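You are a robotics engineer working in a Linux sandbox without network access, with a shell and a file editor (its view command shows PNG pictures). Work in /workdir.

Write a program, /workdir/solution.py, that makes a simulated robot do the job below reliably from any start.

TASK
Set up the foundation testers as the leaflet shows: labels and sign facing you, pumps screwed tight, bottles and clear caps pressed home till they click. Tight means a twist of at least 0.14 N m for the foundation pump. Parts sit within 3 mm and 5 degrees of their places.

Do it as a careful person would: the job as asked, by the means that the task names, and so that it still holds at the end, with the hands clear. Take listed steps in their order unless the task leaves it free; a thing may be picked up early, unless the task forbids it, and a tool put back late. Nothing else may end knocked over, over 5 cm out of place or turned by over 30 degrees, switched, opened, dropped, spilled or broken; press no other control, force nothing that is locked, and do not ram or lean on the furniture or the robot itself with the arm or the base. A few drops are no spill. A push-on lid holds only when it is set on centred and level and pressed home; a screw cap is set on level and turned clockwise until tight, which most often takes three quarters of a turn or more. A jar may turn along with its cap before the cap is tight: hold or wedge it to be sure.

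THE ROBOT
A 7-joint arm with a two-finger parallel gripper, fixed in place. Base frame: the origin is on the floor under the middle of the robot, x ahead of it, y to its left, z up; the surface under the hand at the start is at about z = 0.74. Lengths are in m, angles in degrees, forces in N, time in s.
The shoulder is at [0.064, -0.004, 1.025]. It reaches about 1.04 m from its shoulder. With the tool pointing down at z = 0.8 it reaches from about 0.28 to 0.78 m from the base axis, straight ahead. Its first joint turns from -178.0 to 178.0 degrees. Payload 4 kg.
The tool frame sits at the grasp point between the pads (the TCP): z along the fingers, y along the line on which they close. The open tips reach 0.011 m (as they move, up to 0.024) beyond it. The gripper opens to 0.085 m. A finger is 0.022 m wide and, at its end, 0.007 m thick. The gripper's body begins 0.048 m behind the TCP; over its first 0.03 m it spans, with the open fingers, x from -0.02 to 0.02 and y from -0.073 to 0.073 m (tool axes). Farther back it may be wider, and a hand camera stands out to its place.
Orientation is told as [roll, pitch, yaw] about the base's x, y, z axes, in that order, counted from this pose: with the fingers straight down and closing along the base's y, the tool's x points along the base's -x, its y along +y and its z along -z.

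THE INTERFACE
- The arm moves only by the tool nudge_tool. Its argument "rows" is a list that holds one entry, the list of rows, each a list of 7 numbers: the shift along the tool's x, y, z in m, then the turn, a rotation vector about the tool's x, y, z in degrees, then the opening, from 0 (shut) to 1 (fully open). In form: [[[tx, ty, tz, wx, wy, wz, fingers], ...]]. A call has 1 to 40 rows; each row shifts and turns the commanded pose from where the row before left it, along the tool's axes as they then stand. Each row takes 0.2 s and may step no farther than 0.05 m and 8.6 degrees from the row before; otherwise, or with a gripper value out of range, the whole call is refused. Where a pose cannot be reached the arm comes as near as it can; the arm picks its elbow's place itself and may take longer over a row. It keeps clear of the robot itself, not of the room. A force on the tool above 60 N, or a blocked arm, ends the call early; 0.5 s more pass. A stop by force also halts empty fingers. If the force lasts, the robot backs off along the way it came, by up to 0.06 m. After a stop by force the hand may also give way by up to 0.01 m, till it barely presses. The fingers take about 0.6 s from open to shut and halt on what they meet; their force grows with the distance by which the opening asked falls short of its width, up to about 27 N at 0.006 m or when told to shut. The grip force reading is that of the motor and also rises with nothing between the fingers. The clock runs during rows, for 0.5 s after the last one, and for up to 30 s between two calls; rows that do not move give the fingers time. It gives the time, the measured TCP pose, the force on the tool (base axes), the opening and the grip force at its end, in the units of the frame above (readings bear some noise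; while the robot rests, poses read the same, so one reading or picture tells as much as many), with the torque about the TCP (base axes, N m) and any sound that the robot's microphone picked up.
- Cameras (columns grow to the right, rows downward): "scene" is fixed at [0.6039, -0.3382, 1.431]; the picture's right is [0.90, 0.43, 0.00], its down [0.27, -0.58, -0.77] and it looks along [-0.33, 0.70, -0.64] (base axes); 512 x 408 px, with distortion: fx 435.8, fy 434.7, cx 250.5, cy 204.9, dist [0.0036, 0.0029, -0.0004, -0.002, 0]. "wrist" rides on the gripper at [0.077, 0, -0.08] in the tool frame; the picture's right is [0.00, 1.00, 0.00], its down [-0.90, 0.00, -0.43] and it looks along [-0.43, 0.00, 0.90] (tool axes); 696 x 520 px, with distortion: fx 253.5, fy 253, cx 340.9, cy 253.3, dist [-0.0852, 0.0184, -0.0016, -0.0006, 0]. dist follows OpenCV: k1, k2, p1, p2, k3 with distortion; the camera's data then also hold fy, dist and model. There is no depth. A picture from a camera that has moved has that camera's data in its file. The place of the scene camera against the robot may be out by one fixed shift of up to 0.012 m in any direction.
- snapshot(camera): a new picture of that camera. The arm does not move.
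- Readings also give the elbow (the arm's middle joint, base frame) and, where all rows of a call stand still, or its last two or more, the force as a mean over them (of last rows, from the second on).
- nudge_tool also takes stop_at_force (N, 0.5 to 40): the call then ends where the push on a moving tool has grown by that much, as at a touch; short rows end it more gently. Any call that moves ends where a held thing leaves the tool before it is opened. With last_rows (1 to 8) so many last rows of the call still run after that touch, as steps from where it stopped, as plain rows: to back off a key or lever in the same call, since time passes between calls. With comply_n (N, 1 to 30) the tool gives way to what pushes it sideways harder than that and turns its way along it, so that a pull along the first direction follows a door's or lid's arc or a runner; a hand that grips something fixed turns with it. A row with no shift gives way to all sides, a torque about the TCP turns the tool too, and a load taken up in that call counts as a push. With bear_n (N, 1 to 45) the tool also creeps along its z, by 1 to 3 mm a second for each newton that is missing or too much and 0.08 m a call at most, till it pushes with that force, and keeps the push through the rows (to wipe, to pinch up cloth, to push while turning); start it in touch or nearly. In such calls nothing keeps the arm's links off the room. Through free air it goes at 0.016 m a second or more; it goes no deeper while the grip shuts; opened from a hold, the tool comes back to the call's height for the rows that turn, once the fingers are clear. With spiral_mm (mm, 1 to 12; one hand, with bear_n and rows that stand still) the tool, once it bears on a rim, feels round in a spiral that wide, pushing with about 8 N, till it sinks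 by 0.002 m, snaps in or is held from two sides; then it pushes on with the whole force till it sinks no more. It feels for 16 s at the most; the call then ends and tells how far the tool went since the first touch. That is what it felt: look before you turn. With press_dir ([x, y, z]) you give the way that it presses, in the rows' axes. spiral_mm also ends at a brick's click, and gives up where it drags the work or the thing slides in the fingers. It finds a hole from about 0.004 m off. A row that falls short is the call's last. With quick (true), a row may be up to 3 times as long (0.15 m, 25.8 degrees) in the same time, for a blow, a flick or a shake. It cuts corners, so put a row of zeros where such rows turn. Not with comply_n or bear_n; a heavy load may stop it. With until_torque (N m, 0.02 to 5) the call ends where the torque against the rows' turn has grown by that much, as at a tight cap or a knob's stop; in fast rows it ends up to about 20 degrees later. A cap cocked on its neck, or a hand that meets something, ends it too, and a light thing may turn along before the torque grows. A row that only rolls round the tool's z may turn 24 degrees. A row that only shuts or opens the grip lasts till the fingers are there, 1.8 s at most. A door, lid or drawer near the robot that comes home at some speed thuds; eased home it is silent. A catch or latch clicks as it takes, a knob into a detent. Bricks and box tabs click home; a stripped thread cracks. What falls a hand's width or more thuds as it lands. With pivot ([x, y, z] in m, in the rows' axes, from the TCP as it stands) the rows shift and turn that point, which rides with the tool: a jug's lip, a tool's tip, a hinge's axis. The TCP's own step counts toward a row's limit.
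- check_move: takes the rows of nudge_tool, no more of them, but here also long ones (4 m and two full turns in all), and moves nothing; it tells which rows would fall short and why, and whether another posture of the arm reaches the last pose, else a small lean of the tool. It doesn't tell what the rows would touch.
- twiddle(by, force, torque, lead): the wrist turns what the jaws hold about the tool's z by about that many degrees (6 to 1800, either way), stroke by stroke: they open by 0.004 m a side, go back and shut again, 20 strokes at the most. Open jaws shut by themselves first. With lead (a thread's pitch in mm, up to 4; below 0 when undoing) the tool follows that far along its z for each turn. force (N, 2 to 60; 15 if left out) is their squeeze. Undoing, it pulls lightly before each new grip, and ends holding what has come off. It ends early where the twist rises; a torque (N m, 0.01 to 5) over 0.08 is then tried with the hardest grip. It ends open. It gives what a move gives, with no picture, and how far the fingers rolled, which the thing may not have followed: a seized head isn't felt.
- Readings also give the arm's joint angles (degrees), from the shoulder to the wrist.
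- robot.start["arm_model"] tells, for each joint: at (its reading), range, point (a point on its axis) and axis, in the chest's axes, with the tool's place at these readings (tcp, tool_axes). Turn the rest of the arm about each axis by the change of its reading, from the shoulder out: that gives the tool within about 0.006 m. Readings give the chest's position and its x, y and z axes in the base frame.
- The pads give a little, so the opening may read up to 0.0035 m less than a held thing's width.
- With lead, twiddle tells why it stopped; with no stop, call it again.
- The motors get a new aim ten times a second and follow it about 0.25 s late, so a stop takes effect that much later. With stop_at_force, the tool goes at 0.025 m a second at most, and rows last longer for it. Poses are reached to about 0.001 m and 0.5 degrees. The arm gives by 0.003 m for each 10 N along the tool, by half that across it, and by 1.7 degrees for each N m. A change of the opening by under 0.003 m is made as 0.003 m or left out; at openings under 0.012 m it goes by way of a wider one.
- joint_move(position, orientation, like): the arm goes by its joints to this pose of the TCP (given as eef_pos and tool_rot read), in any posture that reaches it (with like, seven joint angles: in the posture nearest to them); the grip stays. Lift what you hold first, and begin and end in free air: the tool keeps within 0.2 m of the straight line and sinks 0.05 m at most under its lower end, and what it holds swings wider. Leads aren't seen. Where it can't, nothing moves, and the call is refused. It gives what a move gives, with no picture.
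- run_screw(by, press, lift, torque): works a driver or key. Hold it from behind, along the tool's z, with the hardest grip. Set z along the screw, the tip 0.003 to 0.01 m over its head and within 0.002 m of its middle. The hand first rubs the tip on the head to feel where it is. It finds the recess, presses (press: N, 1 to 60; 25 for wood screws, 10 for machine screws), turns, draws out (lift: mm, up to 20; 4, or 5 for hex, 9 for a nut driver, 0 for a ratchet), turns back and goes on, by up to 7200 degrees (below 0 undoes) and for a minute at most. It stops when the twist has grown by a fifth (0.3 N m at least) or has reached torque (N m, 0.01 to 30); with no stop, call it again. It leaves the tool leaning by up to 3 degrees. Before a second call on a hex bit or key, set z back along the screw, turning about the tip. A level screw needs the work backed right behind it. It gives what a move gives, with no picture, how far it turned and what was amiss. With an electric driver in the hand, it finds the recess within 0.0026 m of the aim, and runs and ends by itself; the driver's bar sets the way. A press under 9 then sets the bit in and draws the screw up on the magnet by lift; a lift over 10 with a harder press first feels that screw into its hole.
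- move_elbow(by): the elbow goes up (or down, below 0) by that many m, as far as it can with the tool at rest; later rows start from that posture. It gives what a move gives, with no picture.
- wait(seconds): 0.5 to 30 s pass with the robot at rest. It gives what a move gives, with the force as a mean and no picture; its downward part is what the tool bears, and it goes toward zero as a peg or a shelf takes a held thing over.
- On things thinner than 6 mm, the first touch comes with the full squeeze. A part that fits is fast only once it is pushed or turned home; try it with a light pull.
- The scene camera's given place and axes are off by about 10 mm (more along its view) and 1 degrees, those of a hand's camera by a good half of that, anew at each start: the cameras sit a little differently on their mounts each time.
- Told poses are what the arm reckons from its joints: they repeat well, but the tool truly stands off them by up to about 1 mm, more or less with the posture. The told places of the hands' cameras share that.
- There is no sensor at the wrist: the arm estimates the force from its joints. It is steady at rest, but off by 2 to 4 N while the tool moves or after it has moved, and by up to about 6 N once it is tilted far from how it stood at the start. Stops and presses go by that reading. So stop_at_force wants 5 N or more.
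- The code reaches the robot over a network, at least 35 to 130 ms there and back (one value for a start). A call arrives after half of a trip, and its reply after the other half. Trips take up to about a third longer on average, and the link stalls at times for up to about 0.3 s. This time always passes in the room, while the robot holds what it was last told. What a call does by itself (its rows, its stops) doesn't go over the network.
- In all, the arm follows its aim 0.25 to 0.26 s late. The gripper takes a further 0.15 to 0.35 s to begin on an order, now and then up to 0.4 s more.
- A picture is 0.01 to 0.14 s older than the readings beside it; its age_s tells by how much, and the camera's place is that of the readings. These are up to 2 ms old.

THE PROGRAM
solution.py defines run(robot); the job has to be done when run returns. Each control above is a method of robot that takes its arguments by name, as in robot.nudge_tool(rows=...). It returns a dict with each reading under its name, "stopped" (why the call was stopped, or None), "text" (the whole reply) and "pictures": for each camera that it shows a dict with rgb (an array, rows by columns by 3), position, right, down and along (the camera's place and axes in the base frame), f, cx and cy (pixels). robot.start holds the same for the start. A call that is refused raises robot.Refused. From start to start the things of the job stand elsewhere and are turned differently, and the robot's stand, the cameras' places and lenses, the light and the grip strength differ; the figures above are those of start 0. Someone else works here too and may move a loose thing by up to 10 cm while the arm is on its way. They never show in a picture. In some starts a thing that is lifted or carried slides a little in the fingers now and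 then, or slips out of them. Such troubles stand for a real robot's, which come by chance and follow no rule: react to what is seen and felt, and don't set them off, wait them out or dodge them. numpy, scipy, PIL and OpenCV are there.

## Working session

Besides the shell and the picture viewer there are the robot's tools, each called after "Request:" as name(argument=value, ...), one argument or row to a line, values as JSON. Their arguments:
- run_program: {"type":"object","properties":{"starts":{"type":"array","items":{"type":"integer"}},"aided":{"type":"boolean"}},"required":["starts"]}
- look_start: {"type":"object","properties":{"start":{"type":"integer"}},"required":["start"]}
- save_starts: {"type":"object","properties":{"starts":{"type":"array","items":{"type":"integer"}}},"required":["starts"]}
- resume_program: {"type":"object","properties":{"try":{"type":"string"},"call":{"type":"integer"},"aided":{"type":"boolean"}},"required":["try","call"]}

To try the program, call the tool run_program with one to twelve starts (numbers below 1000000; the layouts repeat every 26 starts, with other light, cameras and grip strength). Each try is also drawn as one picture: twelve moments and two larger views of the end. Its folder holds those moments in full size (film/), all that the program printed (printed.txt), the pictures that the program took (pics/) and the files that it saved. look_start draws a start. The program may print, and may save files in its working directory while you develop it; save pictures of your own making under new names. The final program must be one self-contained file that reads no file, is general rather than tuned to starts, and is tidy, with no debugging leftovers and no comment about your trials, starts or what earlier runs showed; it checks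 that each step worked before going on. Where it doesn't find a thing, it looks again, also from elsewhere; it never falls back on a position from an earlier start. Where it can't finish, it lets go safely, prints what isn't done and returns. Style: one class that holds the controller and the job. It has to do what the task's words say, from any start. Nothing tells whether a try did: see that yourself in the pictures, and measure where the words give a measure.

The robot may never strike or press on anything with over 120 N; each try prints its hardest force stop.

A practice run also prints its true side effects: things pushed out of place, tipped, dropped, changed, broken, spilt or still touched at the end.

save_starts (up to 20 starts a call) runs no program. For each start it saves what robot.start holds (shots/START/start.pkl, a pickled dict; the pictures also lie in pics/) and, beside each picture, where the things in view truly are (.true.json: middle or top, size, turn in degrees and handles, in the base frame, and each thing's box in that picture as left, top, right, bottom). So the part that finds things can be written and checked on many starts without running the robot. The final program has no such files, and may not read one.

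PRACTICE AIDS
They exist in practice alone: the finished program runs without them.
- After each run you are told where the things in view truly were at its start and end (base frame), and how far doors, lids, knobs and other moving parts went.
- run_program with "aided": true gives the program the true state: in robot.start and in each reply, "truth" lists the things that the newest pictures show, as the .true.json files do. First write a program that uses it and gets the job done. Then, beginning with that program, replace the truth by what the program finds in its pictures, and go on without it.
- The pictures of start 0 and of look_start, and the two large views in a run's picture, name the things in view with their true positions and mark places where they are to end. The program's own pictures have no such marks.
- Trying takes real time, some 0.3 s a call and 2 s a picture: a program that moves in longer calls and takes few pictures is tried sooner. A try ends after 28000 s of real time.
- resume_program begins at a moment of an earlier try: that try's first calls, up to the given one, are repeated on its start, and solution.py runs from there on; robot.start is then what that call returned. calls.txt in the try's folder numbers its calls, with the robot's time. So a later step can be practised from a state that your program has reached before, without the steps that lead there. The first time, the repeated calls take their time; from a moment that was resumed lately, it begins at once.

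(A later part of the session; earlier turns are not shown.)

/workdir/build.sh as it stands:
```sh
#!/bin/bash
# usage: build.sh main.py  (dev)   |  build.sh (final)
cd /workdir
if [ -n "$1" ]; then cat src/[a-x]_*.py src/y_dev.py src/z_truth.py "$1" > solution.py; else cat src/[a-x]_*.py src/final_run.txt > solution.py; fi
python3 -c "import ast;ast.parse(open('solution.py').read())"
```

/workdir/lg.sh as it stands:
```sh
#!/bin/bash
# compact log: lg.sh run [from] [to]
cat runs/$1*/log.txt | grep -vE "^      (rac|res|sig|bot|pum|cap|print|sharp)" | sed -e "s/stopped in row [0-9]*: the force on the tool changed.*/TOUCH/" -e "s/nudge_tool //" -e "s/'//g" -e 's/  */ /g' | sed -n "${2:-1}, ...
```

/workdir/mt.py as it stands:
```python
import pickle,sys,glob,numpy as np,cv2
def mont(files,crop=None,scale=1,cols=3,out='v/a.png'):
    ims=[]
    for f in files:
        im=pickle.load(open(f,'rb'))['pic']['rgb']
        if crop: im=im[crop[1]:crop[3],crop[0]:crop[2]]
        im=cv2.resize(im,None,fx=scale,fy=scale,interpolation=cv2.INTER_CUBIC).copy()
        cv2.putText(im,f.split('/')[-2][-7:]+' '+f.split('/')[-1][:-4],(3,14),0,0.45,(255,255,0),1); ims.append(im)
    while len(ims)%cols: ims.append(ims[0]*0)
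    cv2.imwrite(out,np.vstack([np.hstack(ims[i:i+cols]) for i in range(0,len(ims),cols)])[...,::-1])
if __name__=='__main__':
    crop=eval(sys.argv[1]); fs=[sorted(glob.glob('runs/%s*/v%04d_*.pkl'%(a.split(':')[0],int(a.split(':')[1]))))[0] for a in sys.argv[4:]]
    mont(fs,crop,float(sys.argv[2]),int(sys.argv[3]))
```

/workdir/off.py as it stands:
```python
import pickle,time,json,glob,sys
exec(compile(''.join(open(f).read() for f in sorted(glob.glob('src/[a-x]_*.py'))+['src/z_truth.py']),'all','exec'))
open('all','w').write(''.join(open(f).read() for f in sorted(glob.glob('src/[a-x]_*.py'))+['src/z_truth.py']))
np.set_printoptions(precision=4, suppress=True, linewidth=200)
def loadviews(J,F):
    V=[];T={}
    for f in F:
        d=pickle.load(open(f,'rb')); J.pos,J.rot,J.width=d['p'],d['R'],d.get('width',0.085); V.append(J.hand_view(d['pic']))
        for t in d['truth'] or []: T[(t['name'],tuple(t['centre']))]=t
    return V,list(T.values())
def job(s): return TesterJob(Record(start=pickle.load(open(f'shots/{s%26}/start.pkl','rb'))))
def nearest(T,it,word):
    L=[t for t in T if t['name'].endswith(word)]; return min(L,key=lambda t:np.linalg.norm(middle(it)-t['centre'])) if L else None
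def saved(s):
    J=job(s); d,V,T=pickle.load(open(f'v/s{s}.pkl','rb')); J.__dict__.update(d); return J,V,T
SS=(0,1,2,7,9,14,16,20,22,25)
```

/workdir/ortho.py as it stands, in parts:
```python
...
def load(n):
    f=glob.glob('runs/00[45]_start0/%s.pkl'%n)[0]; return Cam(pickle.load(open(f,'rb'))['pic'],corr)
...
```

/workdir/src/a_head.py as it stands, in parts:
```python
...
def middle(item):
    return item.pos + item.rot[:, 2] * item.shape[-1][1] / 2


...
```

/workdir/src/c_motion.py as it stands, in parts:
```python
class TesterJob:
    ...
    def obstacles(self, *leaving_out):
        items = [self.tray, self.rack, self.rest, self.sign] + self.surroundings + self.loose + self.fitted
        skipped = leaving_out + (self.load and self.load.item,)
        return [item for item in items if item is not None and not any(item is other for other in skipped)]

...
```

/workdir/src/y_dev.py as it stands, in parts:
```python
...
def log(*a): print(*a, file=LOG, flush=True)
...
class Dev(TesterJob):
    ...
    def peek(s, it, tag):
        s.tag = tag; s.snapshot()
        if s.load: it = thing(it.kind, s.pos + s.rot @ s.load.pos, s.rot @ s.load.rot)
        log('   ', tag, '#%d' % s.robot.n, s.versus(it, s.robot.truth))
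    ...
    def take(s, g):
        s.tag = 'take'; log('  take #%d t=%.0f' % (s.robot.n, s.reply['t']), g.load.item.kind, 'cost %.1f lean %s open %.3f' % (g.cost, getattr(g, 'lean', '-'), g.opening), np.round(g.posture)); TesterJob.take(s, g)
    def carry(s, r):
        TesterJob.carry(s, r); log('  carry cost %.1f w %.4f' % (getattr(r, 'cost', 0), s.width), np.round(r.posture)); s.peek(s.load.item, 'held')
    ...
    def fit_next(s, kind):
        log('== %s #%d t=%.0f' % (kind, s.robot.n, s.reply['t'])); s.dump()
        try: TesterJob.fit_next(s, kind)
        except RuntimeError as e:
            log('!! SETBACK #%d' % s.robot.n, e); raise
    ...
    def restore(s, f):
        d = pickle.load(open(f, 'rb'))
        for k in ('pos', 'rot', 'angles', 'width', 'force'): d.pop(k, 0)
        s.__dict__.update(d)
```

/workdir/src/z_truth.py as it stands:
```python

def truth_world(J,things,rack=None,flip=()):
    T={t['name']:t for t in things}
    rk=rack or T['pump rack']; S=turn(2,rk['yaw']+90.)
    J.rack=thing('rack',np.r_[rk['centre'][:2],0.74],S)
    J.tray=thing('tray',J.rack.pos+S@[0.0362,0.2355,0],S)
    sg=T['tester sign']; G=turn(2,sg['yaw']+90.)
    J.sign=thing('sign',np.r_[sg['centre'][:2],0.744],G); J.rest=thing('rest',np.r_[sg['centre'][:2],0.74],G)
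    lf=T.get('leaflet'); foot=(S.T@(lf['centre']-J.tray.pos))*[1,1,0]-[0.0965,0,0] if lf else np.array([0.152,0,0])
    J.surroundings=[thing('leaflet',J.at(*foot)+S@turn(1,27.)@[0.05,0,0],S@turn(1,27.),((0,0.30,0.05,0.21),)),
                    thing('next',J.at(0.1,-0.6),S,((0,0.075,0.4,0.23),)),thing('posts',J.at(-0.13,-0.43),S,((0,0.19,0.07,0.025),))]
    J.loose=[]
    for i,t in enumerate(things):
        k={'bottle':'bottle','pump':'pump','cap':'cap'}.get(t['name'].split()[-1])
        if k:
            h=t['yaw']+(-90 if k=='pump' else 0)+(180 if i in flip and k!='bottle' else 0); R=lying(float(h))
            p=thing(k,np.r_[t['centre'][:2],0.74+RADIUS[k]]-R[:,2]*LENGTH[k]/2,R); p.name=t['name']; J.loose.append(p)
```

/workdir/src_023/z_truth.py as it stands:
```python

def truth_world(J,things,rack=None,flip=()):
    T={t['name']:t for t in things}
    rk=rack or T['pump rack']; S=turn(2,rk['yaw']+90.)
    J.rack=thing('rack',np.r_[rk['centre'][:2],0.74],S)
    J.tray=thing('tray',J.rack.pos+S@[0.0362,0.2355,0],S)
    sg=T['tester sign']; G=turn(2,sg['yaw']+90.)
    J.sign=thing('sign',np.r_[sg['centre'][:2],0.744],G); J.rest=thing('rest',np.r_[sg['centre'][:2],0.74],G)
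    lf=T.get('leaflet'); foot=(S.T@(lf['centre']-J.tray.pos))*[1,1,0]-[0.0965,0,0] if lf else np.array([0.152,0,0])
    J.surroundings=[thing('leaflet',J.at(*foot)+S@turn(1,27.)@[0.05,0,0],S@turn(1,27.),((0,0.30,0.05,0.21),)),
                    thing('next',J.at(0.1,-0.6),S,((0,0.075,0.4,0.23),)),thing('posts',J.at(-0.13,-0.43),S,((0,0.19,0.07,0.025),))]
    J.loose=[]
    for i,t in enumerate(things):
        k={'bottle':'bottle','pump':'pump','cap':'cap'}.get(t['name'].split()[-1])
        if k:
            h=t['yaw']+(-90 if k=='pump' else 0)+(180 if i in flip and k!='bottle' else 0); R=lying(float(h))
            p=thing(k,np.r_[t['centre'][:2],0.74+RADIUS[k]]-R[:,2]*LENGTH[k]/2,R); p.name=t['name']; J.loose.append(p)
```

```bash
cd /workdir; sed -n 450,462p runs/028_start66/calls.txt | cut -c1-400; echo; sed -n 486,493p runs/028_start66/calls.txt | cut -c1-400; echo;  sed -n 297,304p runs/028_start74/calls.txt | cut -c1-400; echo; sed -n 575,582p runs/028_start61/calls.txt | cut -c1-400; cat shots/0/pics/*scene*.true.json | head -c 2500
```

```text
450 1003.3 s joint_move
451 1005.7 s joint_move
452 1007.3 s joint_move
453 1008.4 s joint_move
454 1009.4 s nudge_tool
455 1010.5 s nudge_tool
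456 1011.9 s nudge_tool
457 1013.3 s nudge_tool
458 1015.7 s nudge_tool
459 1016.6 s nudge_tool
460 1017.3 s nudge_tool
461 1021.5 s joint_move
462 1025.6 s joint_move

486 1079.2 s joint_move
487 1080.8 s joint_move
488 1081.9 s joint_move
489 1083.1 s nudge_tool
490 1084.1 s nudge_tool
491 1085.6 s nudge_tool
492 1086.4 s nudge_tool
493 1089.7 s joint_move

297 625.5 s nudge_tool
298 627.3 s nudge_tool
299 630.0 s joint_move
300 632.1 s joint_move
301 634.3 s joint_move
302 635.4 s joint_move
303 636.9 s nudge_tool
304 639.1 s joint_move

575 1182.3 s nudge_tool
576 1183.9 s nudge_tool
577 1185.7 s nudge_tool
578 1191.8 s joint_move
579 1198.2 s joint_move
580 1199.3 s joint_move
581 1200.9 s nudge_tool
582 1207.3 s joint_move
{"time_s": 0.0, "things": [{"name": "tester sign", "centre": [0.312, 0.602, 0.824], "size": [0.16, 0.003, 0.16], "yaw": -45.0, "tilt": 1, "foot_top_z": [0.744, 0.904], "box": [292, 112, 324, 175]}, {"name": "square ivory bottle", "centre": [0.203, 0.49, 0.758], "size": [0.036, 0.036, 0.081], "yaw": -69.0, "tilt": 90, "foot_top_z": [0.74, 0.776], "box": [242, 158, 258, 184]}, {"name": "foundation pump", "centre": [0.501, 0.054, 0.753], "size": [0.026, 0.026, 0.09], "yaw": -84.0, "tilt": 90, "foot_top_z": [0.737, 0.768], "box": [270, 344, 323, 365]}, {"name": "clear pump cap", "centre": [0.331, 0.258, 0.756], "size": [0.032, 0.032, 0.041], "yaw": 110.0, "tilt": 90, "foot_top_z": [0.74, 0.772], "box": [249, 234, 265, 258]}, {"name": "square honey bottle", "centre": [0.232, 0.346, 0.758], "size": [0.036, 0.036, 0.081], "yaw": 57.0, "tilt": 90, "foot_top_z": [0.74, 0.776], "box": [216, 195, 250, 224]}, {"name": "foundation pump", "centre": [0.367, 0.296, 0.753], "size": [0.026, 0.026, 0.09], "yaw": 13.0, "tilt": 90, "foot_top_z": [0.737, 0.768], "box":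 [271, 227, 284, 258]}, {"name": "clear pump cap", "centre": [0.108, 0.41, 0.756], "size": [0.032, 0.032, 0.041], "yaw": -159.0, "tilt": 90, "foot_top_z": [0.74, 0.772], "box": [193, 174, 212, 188]}, {"name": "square mocha bottle", "centre": [0.376, 0.172, 0.758], "size": [0.036, 0.036, 0.081], "yaw": -132.0, "tilt": 90, "foot_top_z": [0.74, 0.776], "box": [239, 263, 282, 296]}, {"name": "foundation pump", "centre": [0.605, 0.109, 0.753], "size": [0.026, 0.026, 0.09], "yaw": -54.0, "tilt": 90, "foot_top_z": [0.737, 0.768], "box": [340, 342, 392, 360]}, {"name": "clear pump cap", "centre": [0.545, 0.274, 0.756], "size": [0.032, 0.032, 0.041], "yaw": -104.0, "tilt": 90, "foot_top_z": [0.74, 0.772], "box": [344, 262, 369, 282]}, {"name": "pump rack", "centre": [0.552, 0.17, 0.771], "size": [0.06, 0.17, 0.062], "yaw": -45.0, "tilt": 0, "foot_top_z": [0.74, 0.802], "box": [296, 274, 400, 346]}, {"name": "leaflet", "centre": [0.586, 0.536, 0.873], "size": [0.42, 0.193, 0.265], "yaw": -45.0, "tilt": 0, "foot_top_z": [0.74, 1.005], "box": [326, 66, 514, 282]}, {"name": "sign rest", "centre": [0.311, 0.601, 0.753], "size": [0.18, 0.052, 0.026], "yaw": -45.0, "tilt": 0, "foot_top_z": [0.74, 0.766], "box": [282, 141, 328, 187]}, {"name": "grooved post", "centre": [0.646, -0.001, 0.834], "size": [0.024, 0.018, 0.177], "yaw": -45.0, "tilt": 0, "foot_top_z": [0.746, 0.923], "box": [367, 362, 405, 416]}]}
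```

```bash
cd /workdir; grep -n -B8 "SETBACK #302" runs/028_start74/log.txt | cut -c1-260; grep -n -B6 "SETBACK #580" runs/028_start61/log.txt | cut -c1-260; grep -c REFUSED runs/028_start*/log.txt; grep -h REFUSED runs/028_start*/log.txt | cut -c1-120 | sed 's/\[.*//' | sort | uniq -c; grep -h "jm like" runs/028_start*/log.txt | head -30
```

```text
109-  carry cost 1.5 w 0.0361 [ 37.  31.   0. 110.  18.  42.  69.]
110-    held #281 bot?=m9.00 d(-0.0,0.4,-0.2) y178 t90 s0.00/0
111-      #283 nudge_tool {'stop_at_force': 6} z=0.7698 F=[2.6, -2.0, 3.9] w=0.0361 ["stopped in row 8: the force on the tool changed by as much as was asked; the commanded pose now lies on the row's line, as far along as the tool got"]
112-  let go at [ 0.5  0.7 -0.1]
113-    left #286 botm=m-1.30 d(0.9,1.3,0.0) y0 t90 s0.80/50
114-  inspect #291 botm=m-1.30 d(-0.1,-1.0,0.0) y-1 t90 s0.80/50
115-  take #291 t=610 bottle cost 1.8 lean 30.0 open 0.056 [  7.  37.   0. 106. -35.  54. -43.]
116-      still bottle s1.00/73 shift 0.3
117:!! SETBACK #302 the arm did not get where it was sent
212-      cap d(0.0,-0.6,0.0) y1 t90 s0.79/113 [-0.109 -0.029]
213-      cap d(-1.4,-1.6,0.0) y-1 t90 s0.80/80 [-0.049  0.236]
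214-== pump #560 t=1126
215-  inspect #568 pum d(-0.6,-0.5,0.0) y-89 t90 s0.83/259
216-  take #568 t=1160 pump cost 7.8 lean 37.0 open 0.046 [  43.   55.    0.   71.   22.   85. -150.]
217-      still pump s0.96/69 shift 0.0
218:!! SETBACK #580 the arm did not get where it was sent
runs/028_start52/log.txt:1
runs/028_start58/log.txt:3
runs/028_start61/log.txt:1
runs/028_start66/log.txt:29
runs/028_start74/log.txt:1
runs/028_start77/log.txt:2
     37       REFUSED joint_move it found no way there; nothing moved 
```

```bash
cd /workdir; cat > t20.py <<'E'
from off import *
import matplotlib; 
E
python3 -c "import matplotlib; print(matplotlib.__version__)"; python3 - <<'E'
import pickle,json,glob
for s in range(26):
    T=json.load(open(glob.glob(f'/workdir/shots/{s}/pics/*scene*.true.json')[0]))['things']
    W=json.load(open(glob.glob(f'/workdir/shots/{s}/pics/*wrist*.true.json')[0]))['things']
    A={(t['name'],tuple(t['centre'])) for t in T+W}
    n=[sum(a[0].endswith(k) for a in A) for k in ('bottle','pump','cap','rack','sign','leaflet')]
    st=pickle.load(open(f'/workdir/shots/{s}/start.pkl','rb'))
    rk=[t for t in T+W if t['name']=='pump rack']
    print(s,n,rk and (rk[0]['centre'],rk[0]['yaw']),st['eef_pos'],st['chest position'])
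E
```

```text
0 [3, 3, 3, 1, 1, 1] ([0.552, 0.17, 0.771], -45.0) [0.3547, 0.2924, 0.9918] [0.0001, -0.0, 1.0249]
1 [3, 3, 3, 0, 1, 1] [] [0.4647, -0.1042, 1.0644] [0.0, -0.0001, 1.025]
2 [3, 3, 3, 1, 1, 0] ([0.693, 0.099, 0.771], -45.0) [0.4349, 0.1486, 1.0926] [0.0003, 0.0001, 1.0248]
3 [3, 3, 3, 0, 1, 0] [] [0.2902, 0.3564, 1.0843] [0.0001, -0.0001, 1.0247]
4 [3, 3, 3, 0, 1, 0] [] [0.1016, 0.4647, 1.0455] [0.0, 0.0, 1.0249]
5 [3, 3, 3, 1, 1, 0] [] [0.5336, -0.1026, 1.0137] [-0.0001, -0.0001, 1.0248]
6 [3, 3, 3, 2, 1, 0] ([0.693, 0.17, 0.771], -45.0) [0.5126, 0.1387, 1.0221] [-0.0001, 0.0, 1.0248]
7 [3, 3, 3, 0, 1, 0] [] [0.1742, 0.3961, 1.0497] [-0.0001, -0.0001, 1.0249]
8 [3, 3, 3, 0, 1, 1] [] [0.235, 0.3954, 1.0016] [-0.0001, -0.0002, 1.0249]
9 [3, 3, 3, 0, 1, 0] [] [0.3168, 0.2967, 1.024] [0.0001, -0.0002, 1.0248]
10 [3, 3, 3, 0, 1, 0] [] [0.3968, 0.2321, 1.0949] [0.0, -0.0, 1.0247]
11 [3, 3, 3, 0, 1, 0] [] [0.0574, 0.3719, 1.0935] [-0.0001, 0.0, 1.0247]
12 [3, 3, 3, 0, 1, 0] [] [0.1416, 0.4369, 0.9936] [0.0, -0.0001, 1.0249]
13 [3, 3, 3, 2, 1, 0] ([0.587, 0.134, 0.771], -45.0) [0.4788, -0.0375, 1.0956] [0.0001, -0.0, 1.0249]
14 [3, 3, 3, 2, 1, 0] ([0.587, 0.134, 0.771], -45.0) [0.4502, 0.0409, 1.051] [0.0001, 0.0001, 1.0247]
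15 [3, 3, 3, 1, 1, 0] ([0.658, 0.064, 0.771], -45.0) [0.4509, 0.0879, 1.034] [0.0001, -0.0001, 1.0248]
16 [3, 3, 3, 1, 1, 1] ([0.46, -0.47, 0.771], -90.0) [0.3981, -0.2313, 1.0953] [-0.0001, 0.0, 1.0247]
17 [3, 3, 3, 1, 1, 0] ([0.658, 0.134, 0.771], -45.0) [0.4097, 0.1944, 1.0484] [0.0, 0.0002, 1.0249]
18 [3, 3, 3, 2, 1, 0] ([0.46, -0.42, 0.771], -90.0) [0.2427, -0.3899, 1.0585] [-0.0, -0.0001, 1.0247]
19 [3, 3, 3, 1, 1, 1] ([0.587, 0.134, 0.771], -45.0) [0.4759, 0.2319, 0.9993] [-0.0001, 0.0001, 1.0249]
20 [3, 3, 3, 1, 1, 1] ([0.46, -0.42, 0.771], -90.0) [0.4756, -0.0782, 1.0086] [0.0, -0.0001, 1.0247]
21 [3, 3, 3, 0, 1, 0] [] [0.1402, 0.438, 0.9934] [0.0001, -0.0001, 1.0247]
22 [3, 3, 3, 0, 1, 0] [] [0.2811, 0.3644, 1.0117] [-0.0001, -0.0, 1.0247]
23 [3, 3, 3, 0, 1, 0] [] [0.2021, 0.4132, 1.0275] [0.0, -0.0, 1.0248]
24 [3, 3, 3, 0, 1, 0] [] [0.1521, 0.4476, 1.0474] [-0.0001, -0.0001, 1.0247]
25 [3, 3, 3, 0, 1, 0] [] [0.4204, 0.1888, 1.062] [0.0, -0.0, 1.0248]Traceback (most recent call last):
  File "<string>", line 1, in <module>
    import matplotlib; print(matplotlib.__version__)
    ^^^^^^^^^^^^^^^^^
ModuleNotFoundError: No module named 'matplotlib'
```

```bash
cd /workdir; cp solution.py v/keep_solution.py; cat > solution.py <<'E'
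def run(robot):
    print(robot.start['text'][:900].split('truth')[0])
E
sed -n 117,125p runs/028_start74/log.txt | cut -c1-200; head -c 600 runs/028_start74/calls.txt; ls runs/028_start74/pics | head; ls runs/028_start74/v02[89]* runs/028_start74/v03[01]*
```

```text
!! SETBACK #302 the arm did not get where it was sent
  carry cost 0.0 w 0.0361 [  7.  37.   0. 106. -35.  54. -43.]
    held #307 bot?=m9.00 d(-0.2,-2.4,0.6) y-3 t99 s0.00/0
      #309 nudge_tool {'stop_at_force': 6} z=0.7723 F=[-0.6, -3.6, 1.5] w=0.0361 ["stopped in row 7: the force on the tool changed by as much as was asked; the commanded pose now lies on the row's lin
      #310 nudge_tool {'stop_at_force': 6} z=0.7722 F=[-0.1, -3.8, 1.3] w=0.0361 ["stopped in row 3: the force on the tool changed by as much as was asked; the commanded pose now lies on the row's lin
  let go at [ 0.  -0.3  3.4]
    left #313 botm=m-1.30 d(-0.8,-4.5,0.0) y0 t90 s0.80/50
survey #348 t=720 (89s) gain 1.01 tray sup 0.95 yaw 45.04 [0.5162 0.2561 0.74  ] [ 0.9 -2.8 -3.3 -0.3 -0.   0.3]
      rac^ d(0.2,-1.0,0.0) y90 t0 s0.94/227 [-0.036 -0.235]
1 0.1 s snapshot
2 0.8 s snapshot
3 4.3 s joint_move
4 7.2 s joint_move
5 10.1 s joint_move
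6 10.2 s snapshot
7 11.7 s joint_move
8 11.8 s snapshot
9 14.1 s joint_move
10 14.2 s snapshot
11 16.9 s joint_move
12 17.1 s snapshot
13 20.1 s joint_move
14 20.2 s snapshot
15 26.2 s joint_move
16 26.4 s snapshot
17 28.3 s joint_move
18 30.1 s joint_move
19 30.3 s snapshot
20 32.9 s joint_move
21 33.0 s snapshot
22 36.1 s joint_move
23 36.2 s snapshot
24 39.0 s joint_move
25 39.1 s snapshot
26 45.7 s joint_move
27 45.8 s snapshot
28 52.1 s joint_move
29 52.2 s snapshot
30 70.9 s joint_move
31 72.2 s j000_scene.json
000_scene.png
000_wrist.json
000_wrist.png
001_scene.json
001_scene.png
002_wrist.json
002_wrist.png
007_wrist.json
007_wrist.png
runs/028_start74/v0281_held.pkl
runs/028_start74/v0286_left.pkl
runs/028_start74/v0289_inspect.pkl
runs/028_start74/v0291_inspect.pkl
runs/028_start74/v0295_take.pkl
runs/028_start74/v0307_held.pkl
runs/028_start74/v0313_left.pkl
runs/028_start74/v0317_survey.pkl
runs/028_start74/v0319_survey.pkl
```

Request:
resume_program(
  try="028_start74",
  call=302,
)

```text
start 74: the program ran to its end; ended at 635 s after 0 calls; force stops 0; side effects: pump bottle mocha is still touched; picture: runs/029_start74/film.png
truly, at the start (base frame, m): tester sign middle [0.337, 0.41, 0.824], turned -74.0 degrees; square ivory bottle middle [0.326, 0.24, 0.758], turned -103.0 degrees; foundation pump middle [0.647, 0.148, 0.753], turned -66.0 degrees; clear pump cap middle [0.231, 0.352, 0.756], turned 129.0 degrees; square honey bottle middle [0.486, 0.04, 0.758], turned 125.0 degrees; foundation pump middle [0.757, 0.054, 0.753], turned -57.0 degrees; clear pump cap middle [0.532, 0.104, 0.756], turned 92.0 degrees; square mocha bottle middle [0.187, 0.27, 0.758], turned -172.0 degrees; foundation pump middle [0.516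, 0.384, 0.753], turned -141.0 degrees; clear pump cap middle [0.583, 0.309, 0.756], turned 153.0 degrees; pump rack middle [0.658, 0.064, 0.771], turned -45.0 degrees
truly, at the end (base frame, m): tester sign middle [0.337, 0.41, 0.824], turned -74.0 degrees; square ivory bottle middle [0.677, 0.079, 0.843], turned -163.0 degrees; foundation pump middle [0.647, 0.148, 0.753], turned -66.0 degrees; foundation pump middle [0.757, 0.054, 0.753], turned -57.0 degrees; clear pump cap middle [0.532, 0.104, 0.756], turned 92.0 degrees; square mocha bottle middle [0.7, 0.105, 0.91], turned 180.0 degrees; pump rack middle [0.658, 0.064, 0.771], turned -45.0 degrees; grooved post middle [0.752, -0.107, 0.834], turned -45.0 degrees; leaflet middle [0.734, 0.361, 0.873], turned -46.0 degrees; grooved post middle [0.695, -0.163, 0.834], turned -45.0 degrees; globe bulb middle [0.817, -0.135, 0.782], turned -45.0 degrees; bulb and post rack middle [0.749, -0.161, 0.755], turned -45.0 degrees; globe bulb middle [0.77, -0.182, 0.782], turned -45.0 degrees; globe bulb middle [0.723, -0.228, 0.782], turned -45.0 degrees
t: 634.9
eef_pos: [0.6895, 0.1054, 0.9228]
tool_rot: [0.1, 61.6, 179.9]
contact_force: [2.1, -1.4, 21.4]
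wrist_torque: [-0.19, 0.74, 0.25]
width: 0.0361
gripper_force: 23.8
joint angles: [16.3, 37.1, -0.1, 120.6, -22.8, -40.5, 9.8]
elbow: [0.305, 0.066, 1.36]
chest position: [-0.0004, -0.0002, 1.0248]
chest axes: [[1.0, 0.0, 0.0004], [0.0, 1.0, 0.0], [-0.0004, 0.0, 1.0]]
```

```bash
cd /workdir; grep -n -B7 -A3 "left the tool" runs/*/log.txt | cut -c1-250 | sed 's/runs.//;s/.log.txt//' | head -60; grep -l "left the tool" runs/*/printed.txt
```

```text
028_start52-26-  round #68 n=4 bot^i=i-0.17 d(-0.2,-0.8,-0.5) y179 t0 s0.85/142
028_start52-27-      print 59 3.7
028_start52-28-      print 62 22.5
028_start52-29-      print 65 2.3
028_start52-30-      print 68 2.5
028_start52-31-  label True bot^i=i-0.17 d(-0.2,-0.8,-0.5) y89 t0 s0.85/142
028_start52-32-  take #68 t=139 bottle cost 1.0 lean - open 0.076 [  2.  29. -20.  91.  11.  62. 154.]
028_start52:33:      #73 nudge_tool {} z=0.9186 F=[-0.5, -1.0, -1.5] w=0.0000 ['stopped in row 5: the held thing left the tool; the commanded pose is now the measured one']
028_start52-34-!! SETBACK #73 the bottle slipped out of the fingers
028_start52-35-survey #118 t=232 (105s) gain 1.02 tray sup 0.95 yaw 45.04 [0.4109 0.3615 0.74  ] [-1.3  1.6 -0.2  0.8 -0.   0.1]
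028_start52-36-      rac^ d(0.4,-0.1,0.0) y90 t0 s0.92/215 [-0.036 -0.235]
--
028_start74-85-  round #217 n=4 bot^i=i-0.05 d(-0.6,-1.0,-0.5) y179 t0 s0.94/158
028_start74-86-      print 207 2.9
028_start74-87-      print 211 3.1
028_start74-88-      print 214 3.6
028_start74-89-      print 217 19.4
028_start74-90-  label True bot^i=i-0.05 d(-0.6,-1.0,-0.5) y89 t0 s0.94/158
028_start74-91-  take #217 t=440 bottle cost 0.8 lean - open 0.076 [  8.  49.   0.  52.  -0.  79. -84.]
028_start74:92:      #224 nudge_tool {} z=0.9225 F=[-1.3, -2.0, 0.3] w=0.0000 ['stopped in row 5: the held thing left the tool; the commanded pose is now the measured one']
028_start74-93-!! SETBACK #224 the bottle slipped out of the fingers
028_start74-94-survey #263 t=533 (94s) gain 1.01 tray sup 0.95 yaw 45.04 [0.5162 0.2561 0.74  ] [ 0.9 -2.8 -3.3 -0.3 -0.   0.3]
028_start74-95-      rac^ d(0.2,-0.9,0.0) y90 t0 s0.96/243 [-0.036 -0.235]
runs/020_start18/printed.txt
```

```bash
cd /workdir; grep -h " held #" runs/028*/log.txt runs/023*/log.txt runs/027*/log.txt | awk '{print}' | python3 -c "
import sys,re
for l in sys.stdin:
    m=re.search(r'd\(([-\d.]+),([-\d.]+),([-\d.]+)\)',l)
    if m and max(abs(float(x)) for x in m.groups())>3.5: print(l.strip())
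"; grep -c " held #" runs/028*/log.txt; for s in 52 58 61 66 74 77; do echo $s; grep -n " held #" runs/028_start$s/log.txt | python3 -c "
import sys,re
o=[]
for l in sys.stdin:
    m=re.search(r'held #(\d+) (\w\w\w\^?).*d\(([-\d.]+),([-\d.]+),([-\d.]+)\) y([-\d]+) t(\d+)',l)
    if m: o.append('%s:%s %.0f t%s'%(m[1],m[2],sum(float(m[i])**2 for i in (3,4,5))**.5,m[7]))
print(' | '.join(o))"; done
```

```text
held #469 pum^ d(13.6,13.3,12.6) y-143 t69 s0.00/0
held #84 bot^?=h9.00 d(0.8,-0.3,-6.7) y90 t1 s0.00/0
held #110 bot?=m9.00 d(-0.3,-0.1,-23.6) y133 t90 s0.00/0
held #122 bot?=m9.00 d(0.6,-0.2,-22.7) y-21 t90 s0.00/0
held #1104 cap^ d(0.2,-0.3,3.9) y179 t0 s0.00/0
held #598 cap^ d(-4.5,-1.0,1.8) y166 t1 s0.00/0
held #258 pum d(-0.1,0.1,7.1) y49 t103 s0.00/0
held #110 bot^?=i9.00 d(-5.6,0.4,21.4) y90 t9 s0.00/0
held #612 sig^ d(0.3,10.1,2.0) y90 t14 s0.00/0
held #648 sig^ d(0.4,2.3,10.5) y90 t9 s0.00/0
runs/028_start52/log.txt:19
runs/028_start58/log.txt:23
runs/028_start61/log.txt:18
runs/028_start66/log.txt:18
runs/028_start74/log.txt:20
runs/028_start77/log.txt:21
52
48:bot^ 2 t4 | 141:bot^ 0 t0 | 175:bot^ 0 t0 | 198:bot 0 t90 | 218:bot^ 0 t1 | 249:bot^ 0 t0 | 297:bot^ 1 t0 | 327:bot^ 0 t0 | 352:pum 4 t96 | 377:pum^ 0 t0 | 393:pum^ 1 t0 | 456:pum 1 t90 | 487:pum^ 1 t0 | 503:pum^ 1 t0 | 660:cap^ 1 t0 | 676:cap^ 1 t0 | 713:cap^ 2 t1 | 726:cap^ 1 t0 | 754:sig^ 0 t0
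58
44:bot^ 2 t0 | 80:bot^ 1 t0 | 113:bot^ 1 t0 | 151:bot^ 1 t0 | 174:bot 2 t90 | 199:bot^ 0 t0 | 234:bot^ 1 t0 | 264:pum^ 1 t0 | 281:pum^ 0 t0 | 318:pum^ 2 t0 | 335:pum^ 2 t0 | 370:pum 1 t90 | 405:pum^ 1 t0 | 423:pum^ 1 t0 | 458:cap 1 t90 | 482:cap^ 1 t0 | 499:cap^ 1 t0 | 529:cap^ 0 t0 | 545:cap^ 1 t0 | 569:cap 1 t90 | 595:cap^ 1 t0 | 612:cap^ 1 t0 | 639:sig^ 1 t0
61
72:bot^ 2 t2 | 110:bot^ 1 t0 | 192:bot 2 t90 | 217:bot^ 1 t0 | 245:bot^ 1 t0 | 273:bot^ 2 t0 | 469:pum^ 23 t69 | 584:pum 2 t97 | 701:pum^ 1 t0 | 723:pum^ 1 t0 | 757:pum 1 t92 | 783:pum^ 2 t1 | 805:pum^ 1 t0 | 839:cap^ 1 t0 | 857:cap^ 1 t1 | 882:cap^ 1 t1 | 896:cap^ 1 t0 | 924:sig^ 1 t0
66
46:bot^ 3 t0 | 75:bot^ 1 t0 | 113:bot^ 2 t0 | 143:bot^ 1 t0 | 188:bot 0 t90 | 215:bot^ 1 t0 | 249:bot^ 2 t0 | 274:pum 2 t90 | 384:pum^ 1 t0 | 400:pum^ 2 t0 | 434:pum 2 t90 | 526:pum^ 1 t0 | 543:pum^ 2 t0 | 713:cap^ 1 t0 | 728:cap^ 1 t0 | 758:cap^ 2 t0 | 771:cap^ 2 t0 | 804:sig^ 0 t0
74
53:bot^ 1 t0 | 84:bot^ 7 t1 | 110:bot 24 t90 | 122:bot 23 t90 | 164:bot 1 t90 | 192:bot^ 2 t3 | 281:bot 0 t90 | 307:bot 2 t99 | 367:bot^ 1 t0 | 396:bot^ 2 t0 | 649:pum^ 2 t1 | 668:pum^ 1 t1 | 699:pum 1 t89 | 722:pum^ 2 t0 | 739:pum^ 1 t1 | 1039:cap^ 1 t0 | 1056:cap^ 1 t0 | 1085:cap^ 2 t1 | 1104:cap^ 4 t0 | 1135:sig^ 1 t0
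77
82:bot^ 1 t0 | 116:bot^ 1 t0 | 143:bot^ 1 t0 | 179:bot^ 1 t0 | 203:bot 1 t90 | 225:bot^ 1 t0 | 258:bot^ 1 t0 | 282:pum^ 2 t3 | 301:pum^ 1 t1 | 331:pum 0 t90 | 360:pum^ 2 t2 | 388:pum^ 1 t0 | 416:pum 1 t90 | 452:pum^ 2 t0 | 473:pum^ 2 t0 | 506:cap^ 0 t1 | 527:cap^ 1 t0 | 555:cap^ 1 t0 | 570:cap^ 1 t0 | 598:cap^ 5 t1 | 613:cap^ 0 t0
```

```bash
cd /workdir; grep -n -B6 -A2 "left the tool" runs/020_start18/printed.txt | cut -c1-250; ./lg.sh 028_start61 1 2000 170 | grep -B8 -A12 "held #469"; python3 mt.py "(150,100,550,400)" 1.2 3 028_start61:469 028_start74:110 028_start74:84 028_start74:1104 028_start77:598 028_start74:281
```

```text
30-up t 133.8 [ 0.4048 -0.421   0.9357] [-51  37   0  75   0  68  81] F [0.6, -0.6, -2.6] T [0.16, 0.05, 0.16] w 0.036 34.8 []
31-press t 141.1 [ 0.4847 -0.1848  0.8116] [-25  38  -2 101   2  41 112] F [-7.9, 2.9, 22.2] T [-0.01, 0.17, 0.32] w 0.036 35.5 ['mean force: [-4.43, 2.23, 13.51]', 'heard: snap']
32-shift 0.6222644909750599 -25.0 0.033 0.055999999999999994 [0.3492 0.0954 0.758 ] -80.00000000000003
33-hover t 154.2 [ 0.2745 -0.1058  0.8388] [-36  29   2 122 -11  54 -11] F [-2.1, -0.8, 0.5] T [-0.03, -0.35, -0.12] w 0.0565 0.1 []
34-down t 161.4 [ 0.2729 -0.1057  0.797 ] [-33  35   3 122 -11  48 -13] F [-2.0, -1.5, 12.6] T [-0.23, 0.32, 0.13] w 0.054 7.5 ['stops so far: 1, the hardest at 62 N', 'stopped in row 3: the force on the tool passed its limit at 62 N (the readings ar
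35-shut t 162.5 [ 0.2765 -0.1044  0.802 ] [-33  35   3 122 -11  48 -14] F [6.2, 3.2, 25.9] T [-0.01, 0.34, -0.18] w 0.0324 27.0 ['mean force: [1.52, 0.16, 19.31]', 'stops so far: 1, the hardest at 62 N']
36:up t 163.4 [ 0.2732 -0.1054  0.8396] [-33  29   4 121 -11  55 -14] F [-0.2, -2.7, 0.1] T [0.51, -0.18, -0.01] w 0.0 28.1 ['stops so far: 1, the hardest at 62 N', 'stopped in row 3: the held thing left the tool; the commanded pose is now the measur
37-over t 168.0 [0.354  0.0685 0.8387] [ 36  27   0 126  33  44  37] F [0.5, 0.6, -2.9] T [-0.22, 0.07, -0.07] w 0.0 27.9 ['stops so far: 1, the hardest at 62 N']
38-    o168 {'name': 'square mocha bottle', 'centre': [0.093, -0.665, 0.018], 'yaw': -151.0, 'tilt': 90, 'foot_top_z': [0.0, 0.036]}
 inspect #442 boti=i-0.13 d(-0.9,-1.1,0.0) y0 t90 s0.94/47
!! SETBACK #442 no grip was found on the bottle
== pump #443 t=904
 inspect #450 pum d(-0.7,0.4,0.0) y-90 t90 s0.78/163
 take #450 t=919 pump cost 5.5 lean 52.0 open 0.046 [ 35. 55. 0. 84. -134. -76. 37.]
 still pump s1.00/62 shift 0.4
 REFUSED joint_move it found no way there; nothing moved [ 37. 51. 27. 53. -82. 1. 39.]
 carry cost 3.1 w 0.0253 [20. 61. 0. 45. 35. 89. 65.]
 held #469 pum^ d(13.6,13.3,12.6) y-143 t69 s0.00/0
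 still rack s1.00/68 shift 0.2
 #474 {stop_at_force: 6} z=0.8342 F=[1.0, 0.4, 0.4] w=0.0253 ["TOUCH
 #475 {stop_at_force: 6} z=0.8328 F=[0.8, 0.1, 1.2] w=0.0253 ["TOUCH
 let go at [ 0.2 -0.1 2.7]
 left #478 pum^ d(10.2,10.2,21.2) y-90 t90 s0.78/163
 take #478 t=969 pump cost 0.5 lean - open 0.066 [ 2. 51. 0. 54. 0. 75. -2.]
!! SETBACK #483 the fingers did not get the pump
survey #503 t=1013 (41s) gain 0.99 tray sup 0.97 yaw 45.09 [0.588 0.2562 0.74 ] [-3.1 -1.4 6.9 -0.5 0. -0.2]
== pump #503 t=1013
 still pump s0.21/-18 shift 2.0
!! SETBACK #518 the pump does not stand where it was left
survey #560 t=1126 (93s) gain 0.99 tray sup 0.97 yaw 45.09 [0.588 0.2562 0.74 ] [-3.1 -1.4 6.9 -0.5 0. -0.2]
```

View /workdir/v/a.png

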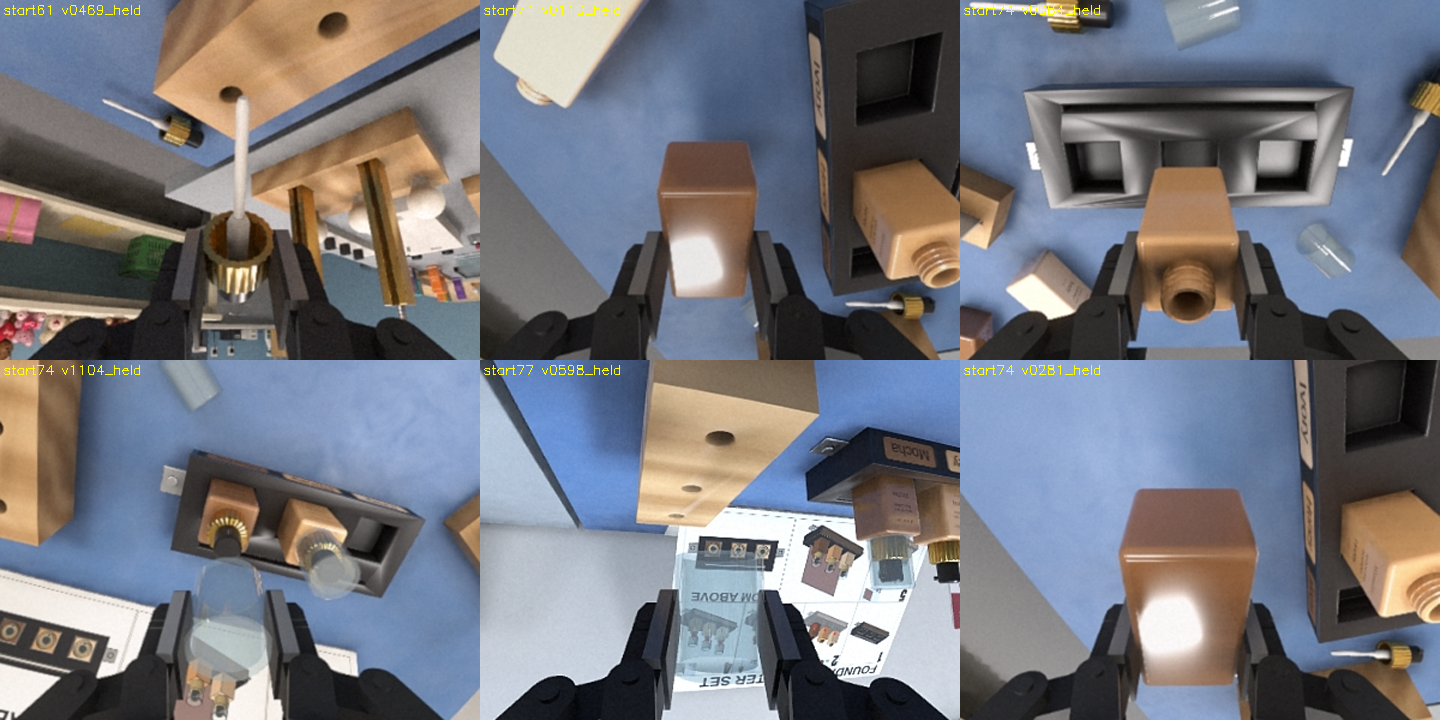

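```bash
cd /workdir; sed -n 450,470p runs/028_start61/calls.txt | tr '\n' ';'; ls runs/028_start61/v04[4-7]*; grep -n -A3 "take #450" runs/028_start61/log.txt | cut -c1-200
cat > t21.py <<'E'
from off import *
J=job(61); J.__dict__.update(pickle.load(open('runs/028_start61/state0443.pkl','rb')))
for it in J.obstacles(): print(it.kind,(middle(it)-J.tray.pos)@J.tray.rot,middle(it))
d=pickle.load(open(glob.glob('runs/028_start61/v045*take.pkl')[0],'rb')); print(d['p'],d['R']); print([t for t in d['truth'] if 'pump' in t['name']])
E
python3 t21.py
```

```text
450 918.7 s snapshot;451 920.3 s joint_move;452 922.7 s joint_move;453 925.4 s joint_move;454 927.8 s joint_move;455 930.2 s joint_move;456 931.6 s nudge_tool;457 931.6 s snapshot;458 935.0 s nudge_tool;459 936.6 s nudge_tool;460 938.4 s nudge_tool;461 939.9 s joint_move;462 942.8 s joint_move;463 944.6 s joint_move;464 946.4 s joint_move;465 949.7 s joint_move;466 952.8 s joint_move;467 955.7 s joint_move;468 957.4 s joint_move;469 957.5 s snapshot;470 957.6 s snapshot;runs/028_start61/v0442_inspect.pkl
runs/028_start61/v0447_inspect.pkl
runs/028_start61/v0450_inspect.pkl
runs/028_start61/v0457_take.pkl
runs/028_start61/v0469_held.pkl
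runs/028_start61/v0470_held.pkl
runs/028_start61/v0478_left.pkl
178:  take #450 t=919 pump cost 5.5 lean 52.0 open 0.046 [  35.   55.    0.   84. -134.  -76.   37.]
179-      still pump s1.00/62 shift 0.4
180-      REFUSED joint_move it found no way there; nothing moved [ 37.  51.  27.  53. -82.   1.  39.]
181-  carry cost 3.1 w 0.0253 [20. 61.  0. 45. 35. 89. 65.]
tray [0.    0.    0.015] [0.588  0.2562 0.755 ]
rack [-0.0363 -0.2349  0.031 ] [0.7288 0.0646 0.771 ]
rest [0.0765 0.2342 0.013 ] [0.4762 0.4757 0.753 ]
sign [0.0765 0.2342 0.084 ] [0.4762 0.4757 0.824 ]
leaflet [0.2646 0.008  0.111 ] [0.7692 0.4492 0.851 ]
keep out [ 0.   -0.67  0.1 ] [ 1.0626 -0.2168  0.84  ]
pump [-0.1323  0.0444  0.013 ] [0.4631 0.1938 0.753 ]
pump [-0.1816 -0.1278  0.013 ] [0.5503 0.0373 0.753 ]
pump [-0.1987 -0.2505  0.013 ] [ 0.6251 -0.0614  0.753 ]
cap [-0.1091 -0.0293  0.016 ] [0.5317 0.1582 0.756 ]
cap [-0.0495  0.2362  0.016 ] [0.3858 0.3879 0.756 ]
cap [ 0.095  -0.1184  0.016 ] [0.739  0.2399 0.756 ]
bottle [0.1858 0.2899 0.018 ] [0.5138 0.5924 0.758 ]
bottle [-0.011   0.      0.0485] [0.5802 0.2484 0.7885]
bottle [-0.011  -0.066   0.0485] [0.627  0.2018 0.7885]
[0.5451 0.0747 0.8361] [[ 0.0848 -0.9905  0.1082]
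 [-0.6112 -0.1374 -0.7795]
 [ 0.7869  0.     -0.617 ]]
[{'name': 'foundation pump', 'centre': [0.624, -0.062, 0.753], 'size': [0.026, 0.026, 0.09], 'yaw': -129.0, 'tilt': 90, 'foot_top_z': [0.737, 0.768]}, {'name': 'clear pump cap', 'centre': [0.532, 0.158, 0.756], 'size': [0.032, 0.032, 0.041], 'yaw': 132.0, 'tilt': 90, 'foot_top_z': [0.74, 0.772]}, {'name': 'foundation pump', 'centre': [0.549, 0.038, 0.753], 'size': [0.026, 0.026, 0.09], 'yaw': -172.0, 'tilt': 90, 'foot_top_z': [0.737, 0.768]}, {'name': 'clear pump cap', 'centre': [0.386, 0.386, 0.756], 'size': [0.032, 0.032, 0.041], 'yaw': 56.0, 'tilt': 90, 'foot_top_z': [0.74, 0.772]}, {'name': 'foundation pump', 'centre': [0.463, 0.194, 0.753], 'size': [0.026, 0.026, 0.09], 'yaw': 171.0, 'tilt': 90, 'foot_top_z': [0.737, 0.768]}, {'name': 'clear pump cap', 'centre': [0.738, 0.239, 0.756], 'size': [0.032, 0.032, 0.041], 'yaw': -23.0, 'tilt': 90, 'foot_top_z': [0.74, 0.772]}, {'name': 'pump rack', 'centre': [0.728, 0.064, 0.771], 'size': [0.06, 0.17, 0.062], 'yaw': -45.0, 'tilt': 0, 'foot_top_z': [0.74, 0.802]}]
```

```bash
cd /workdir; cat > x11.py <<'E'
class D2(Dev):
    def swing(s,a,b,pose=None):
        Dev.swing(s,a,b,pose)
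        if s.load:
            log('   swing',np.round(b),'got',np.round(s.angles),s.pos,s.reply['contact_force'],s.reply['t']); s.peek(s.load.item,'mid')
    def take(s,g):
        Dev.take(s,g); s.peek(s.load.item,'lifted')
    def put(s,r):
        s.carry(r); raise SystemExit
def run(robot):
    J=D2(robot); J.restore('/workdir/runs/028_start61/state0443.pkl')
    try: J.fit_next('pump')
    except SystemExit: pass
E
./build.sh x11.py
```

```text
(no output)
```

Request:
resume_program(
  try="028_start61",
  call=443,
  aided=true,
)

```text
start 61: the program ran to its end; ended at 957 s after 37 calls; force stops 0; side effects: pump head1 is still touched; picture: runs/030_start61/film.png
truly, at the start (base frame, m): tester sign middle [0.478, 0.475, 0.824], turned -71.0 degrees; square ivory bottle middle [0.514, 0.591, 0.758], turned -29.0 degrees; foundation pump middle [0.624, -0.062, 0.753], turned -129.0 degrees; clear pump cap middle [0.532, 0.158, 0.756], turned 132.0 degrees; square honey bottle middle [0.382, 0.248, 0.758], turned -80.0 degrees; foundation pump middle [0.549, 0.038, 0.753], turned -172.0 degrees; clear pump cap middle [0.386, 0.386, 0.756], turned 56.0 degrees; square mocha bottle middle [0.637, 0.351, 0.758], turned 34.0 degrees; foundation pump middle [0.463, 0.194, 0.753], turned 171.0 degrees; clear pump cap middle [0.738, 0.239, 0.756], turned -23.0 degrees; grooved post middle [0.766, -0.163, 0.834], turned -45.0 degrees; pump rack middle [0.728, 0.064, 0.771], turned -45.0 degrees; grooved post middle [0.822, -0.107, 0.834], turned -45.0 degrees; globe bulb middle [0.794, -0.228, 0.782], turned -45.0 degrees
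truly, at the end (base frame, m): tester sign middle [0.478, 0.475, 0.824], turned -71.0 degrees; square ivory bottle middle [0.514, 0.591, 0.758], turned -29.0 degrees; foundation pump middle [0.624, -0.062, 0.753], turned -129.0 degrees; clear pump cap middle [0.532, 0.158, 0.756], turned 132.0 degrees; square honey bottle middle [0.58, 0.247, 0.789], turned -45.0 degrees; foundation pump middle [0.69, 0.047, 0.88], turned 53.0 degrees; clear pump cap middle [0.386, 0.386, 0.756], turned 56.0 degrees; square mocha bottle middle [0.626, 0.201, 0.789], turned -45.0 degrees; foundation pump middle [0.463, 0.194, 0.753], turned 171.0 degrees; clear pump cap middle [0.738, 0.239, 0.756], turned -23.0 degrees; pump rack middle [0.728, 0.064, 0.771], turned -45.0 degrees; grooved post middle [0.822, -0.107, 0.834], turned -45.0 degrees; grooved post middle [0.766, -0.163, 0.834], turned -45.0 degrees; bulb and post rack middle [0.82, -0.161, 0.755], turned -45.0 degrees; globe bulb middle [0.887, -0.135, 0.782], turned -45.0 degrees; globe bulb middle [0.841, -0.182, 0.782], turned -45.0 degrees
```

```bash
cd /workdir; cat runs/030*/log.txt | cut -c1-200
```

```text
== pump #0 t=904
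  inspect #7 pum d(-0.7,0.6,0.0) y-90 t90 s0.78/163
  take #7 t=918 pump cost 5.5 lean 52.0 open 0.046 [  35.   55.    0.   84. -134.  -76.   37.]
      still pump s1.00/62 shift 0.2
    lifted #18 pum d(0.0,0.2,0.1) y-90 t90 s0.00/0
   swing [  35.   52.    0.   84. -134.  -78.   39.] got [  34.   52.   -3.   84. -132.  -80.   38.] [0.5456 0.0745 0.8672] [1.5, 1.7, -0.8] 939.4
    mid #20 pum d(0.1,-0.0,-0.1) y-90 t90 s0.00/0
   swing [  34.   51.    7.   68. -101.  -40.   37.] got [ 32.  51.   4.  68. -99. -42.  37.] [0.8436 0.2224 1.0108] [-0.7, -0.9, -1.1] 942.3
    mid #22 pum d(-0.7,-0.2,-1.1) y-84 t96 s0.00/0
      REFUSED joint_move it found no way there; nothing moved [ 33.  49.  13.  53. -68.  -2.  34.]
   swing [ 34.  50.  10.  61. -84. -21.  35.] got [ 33.  50.   9.  61. -84. -21.  35.] [0.8984 0.3199 1.1136] [-0.6, -1.2, -1.5] 944.2
    mid #24 pum d(-0.4,0.1,-0.7) y-76 t108 s0.00/0
   swing [ 33.  49.  13.  53. -68.  -2.  34.] got [ 32.  49.  12.  53. -70.  -3.  38.] [0.8982 0.3985 1.1816] [-8.6, -8.1, -4.0] 946.1
    mid #26 pum d(-10.3,1.1,8.8) y-36 t146 s0.00/0
   swing [ 33.  49.  13.  53. -68.  -2.  34.] got [ 32.  49.  12.  53. -70.  -3.  38.] [0.8982 0.3985 1.1816] [-8.6, -8.1, -4.0] 946.1
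    mid #27 pum d(-10.3,1.1,8.8) y-36 t146 s0.00/0
   swing [ 32.  48.  20.  37. -35.  37.  32.] got [ 32.  48.  18.  36. -33.  37.  31.] [0.8478 0.4285 1.1958] [-0.9, -0.5, -1.5] 949.4
    mid #29 pum d(-18.0,4.3,17.7) y-11 t162 s0.00/0
   swing [29. 49. 20. 34. -6. 72. 58.] got [30. 49. 22. 34. -8. 72. 58.] [0.7794 0.2494 1.0684] [-0.3, -1.2, 0.0] 952.6
    mid #31 pum^ d(-1.6,11.5,22.3) y57 t106 s0.00/0
   swing [ 26.  50.  20.  32.  23. 107.  84.] got [ 26.  50.  19.  32.  23. 107.  83.] [0.6499 0.0359 1.1   ] [0.2, 0.7, 1.3] 955.5
    mid #33 pum^ d(14.4,14.1,15.0) y-149 t64 s0.00/0
   swing [20. 61.  0. 45. 35. 89. 65.] got [20. 61.  0. 44. 35. 90. 65.] [0.69   0.0381 0.9   ] [1.8, 0.4, 0.5] 957.2
    mid #35 pum^ d(15.7,15.4,16.9) y-143 t69 s0.00/0
  carry cost 3.1 w 0.0250 [20. 61.  0. 45. 35. 89. 65.]
    held #36 pum^ d(15.7,15.4,16.9) y-143 t69 s0.00/0
```

```bash
cd /workdir; python3 - <<'E'
import pickle,numpy as np,cv2
ims=[]
for s in (1,2,3,4,6,8,9,11,13,16,18,25):
    st=pickle.load(open(f'shots/{s}/start.pkl','rb')); im=st['pictures']['scene']['rgb'].copy(); im=cv2.resize(im,None,fx=.9,fy=.9); cv2.putText(im,str(s),(3,20),0,0.7,(255,255,0),2); ims.append(im)
cv2.imwrite('v/a.png',np.vstack([np.hstack(ims[i:i+4]) for i in range(0,12,4)])[...,::-1])
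E
ls runs/030_start61; python3 mt.py "(0,0,696,400)" 0.8 3 030_start61:22 030_start61:24 030_start61:26 030_start61:29 030_start61:31 030_start61:33; cp v/a.png v/b.png;  python3 - <<'E'
import pickle,numpy as np,cv2
ims=[]
for s in (1,2,3,4,6,8,9,11,13,16,18,25):
    st=pickle.load(open(f'/workdir/shots/{s}/start.pkl','rb')); im=st['pictures']['scene']['rgb'].copy(); im=cv2.resize(im,None,fx=.9,fy=.9); cv2.putText(im,str(s),(3,20),0,0.7,(255,255,0),2); ims.append(im)
cv2.imwrite('/workdir/v/a.png',np.vstack([np.hstack(ims[i:i+4]) for i in range(0,12,4)])[...,::-1])
E
```

```text
calls.txt
film
film.png
log.txt
pics
printed.txt
solution.py
state0000.pkl
v0004_inspect.pkl
v0007_inspect.pkl
v0014_take.pkl
v0018_lifted.pkl
v0020_mid.pkl
v0022_mid.pkl
v0024_mid.pkl
v0026_mid.pkl
v0027_mid.pkl
v0029_mid.pkl
v0031_mid.pkl
v0033_mid.pkl
v0035_mid.pkl
v0036_held.pkl
```

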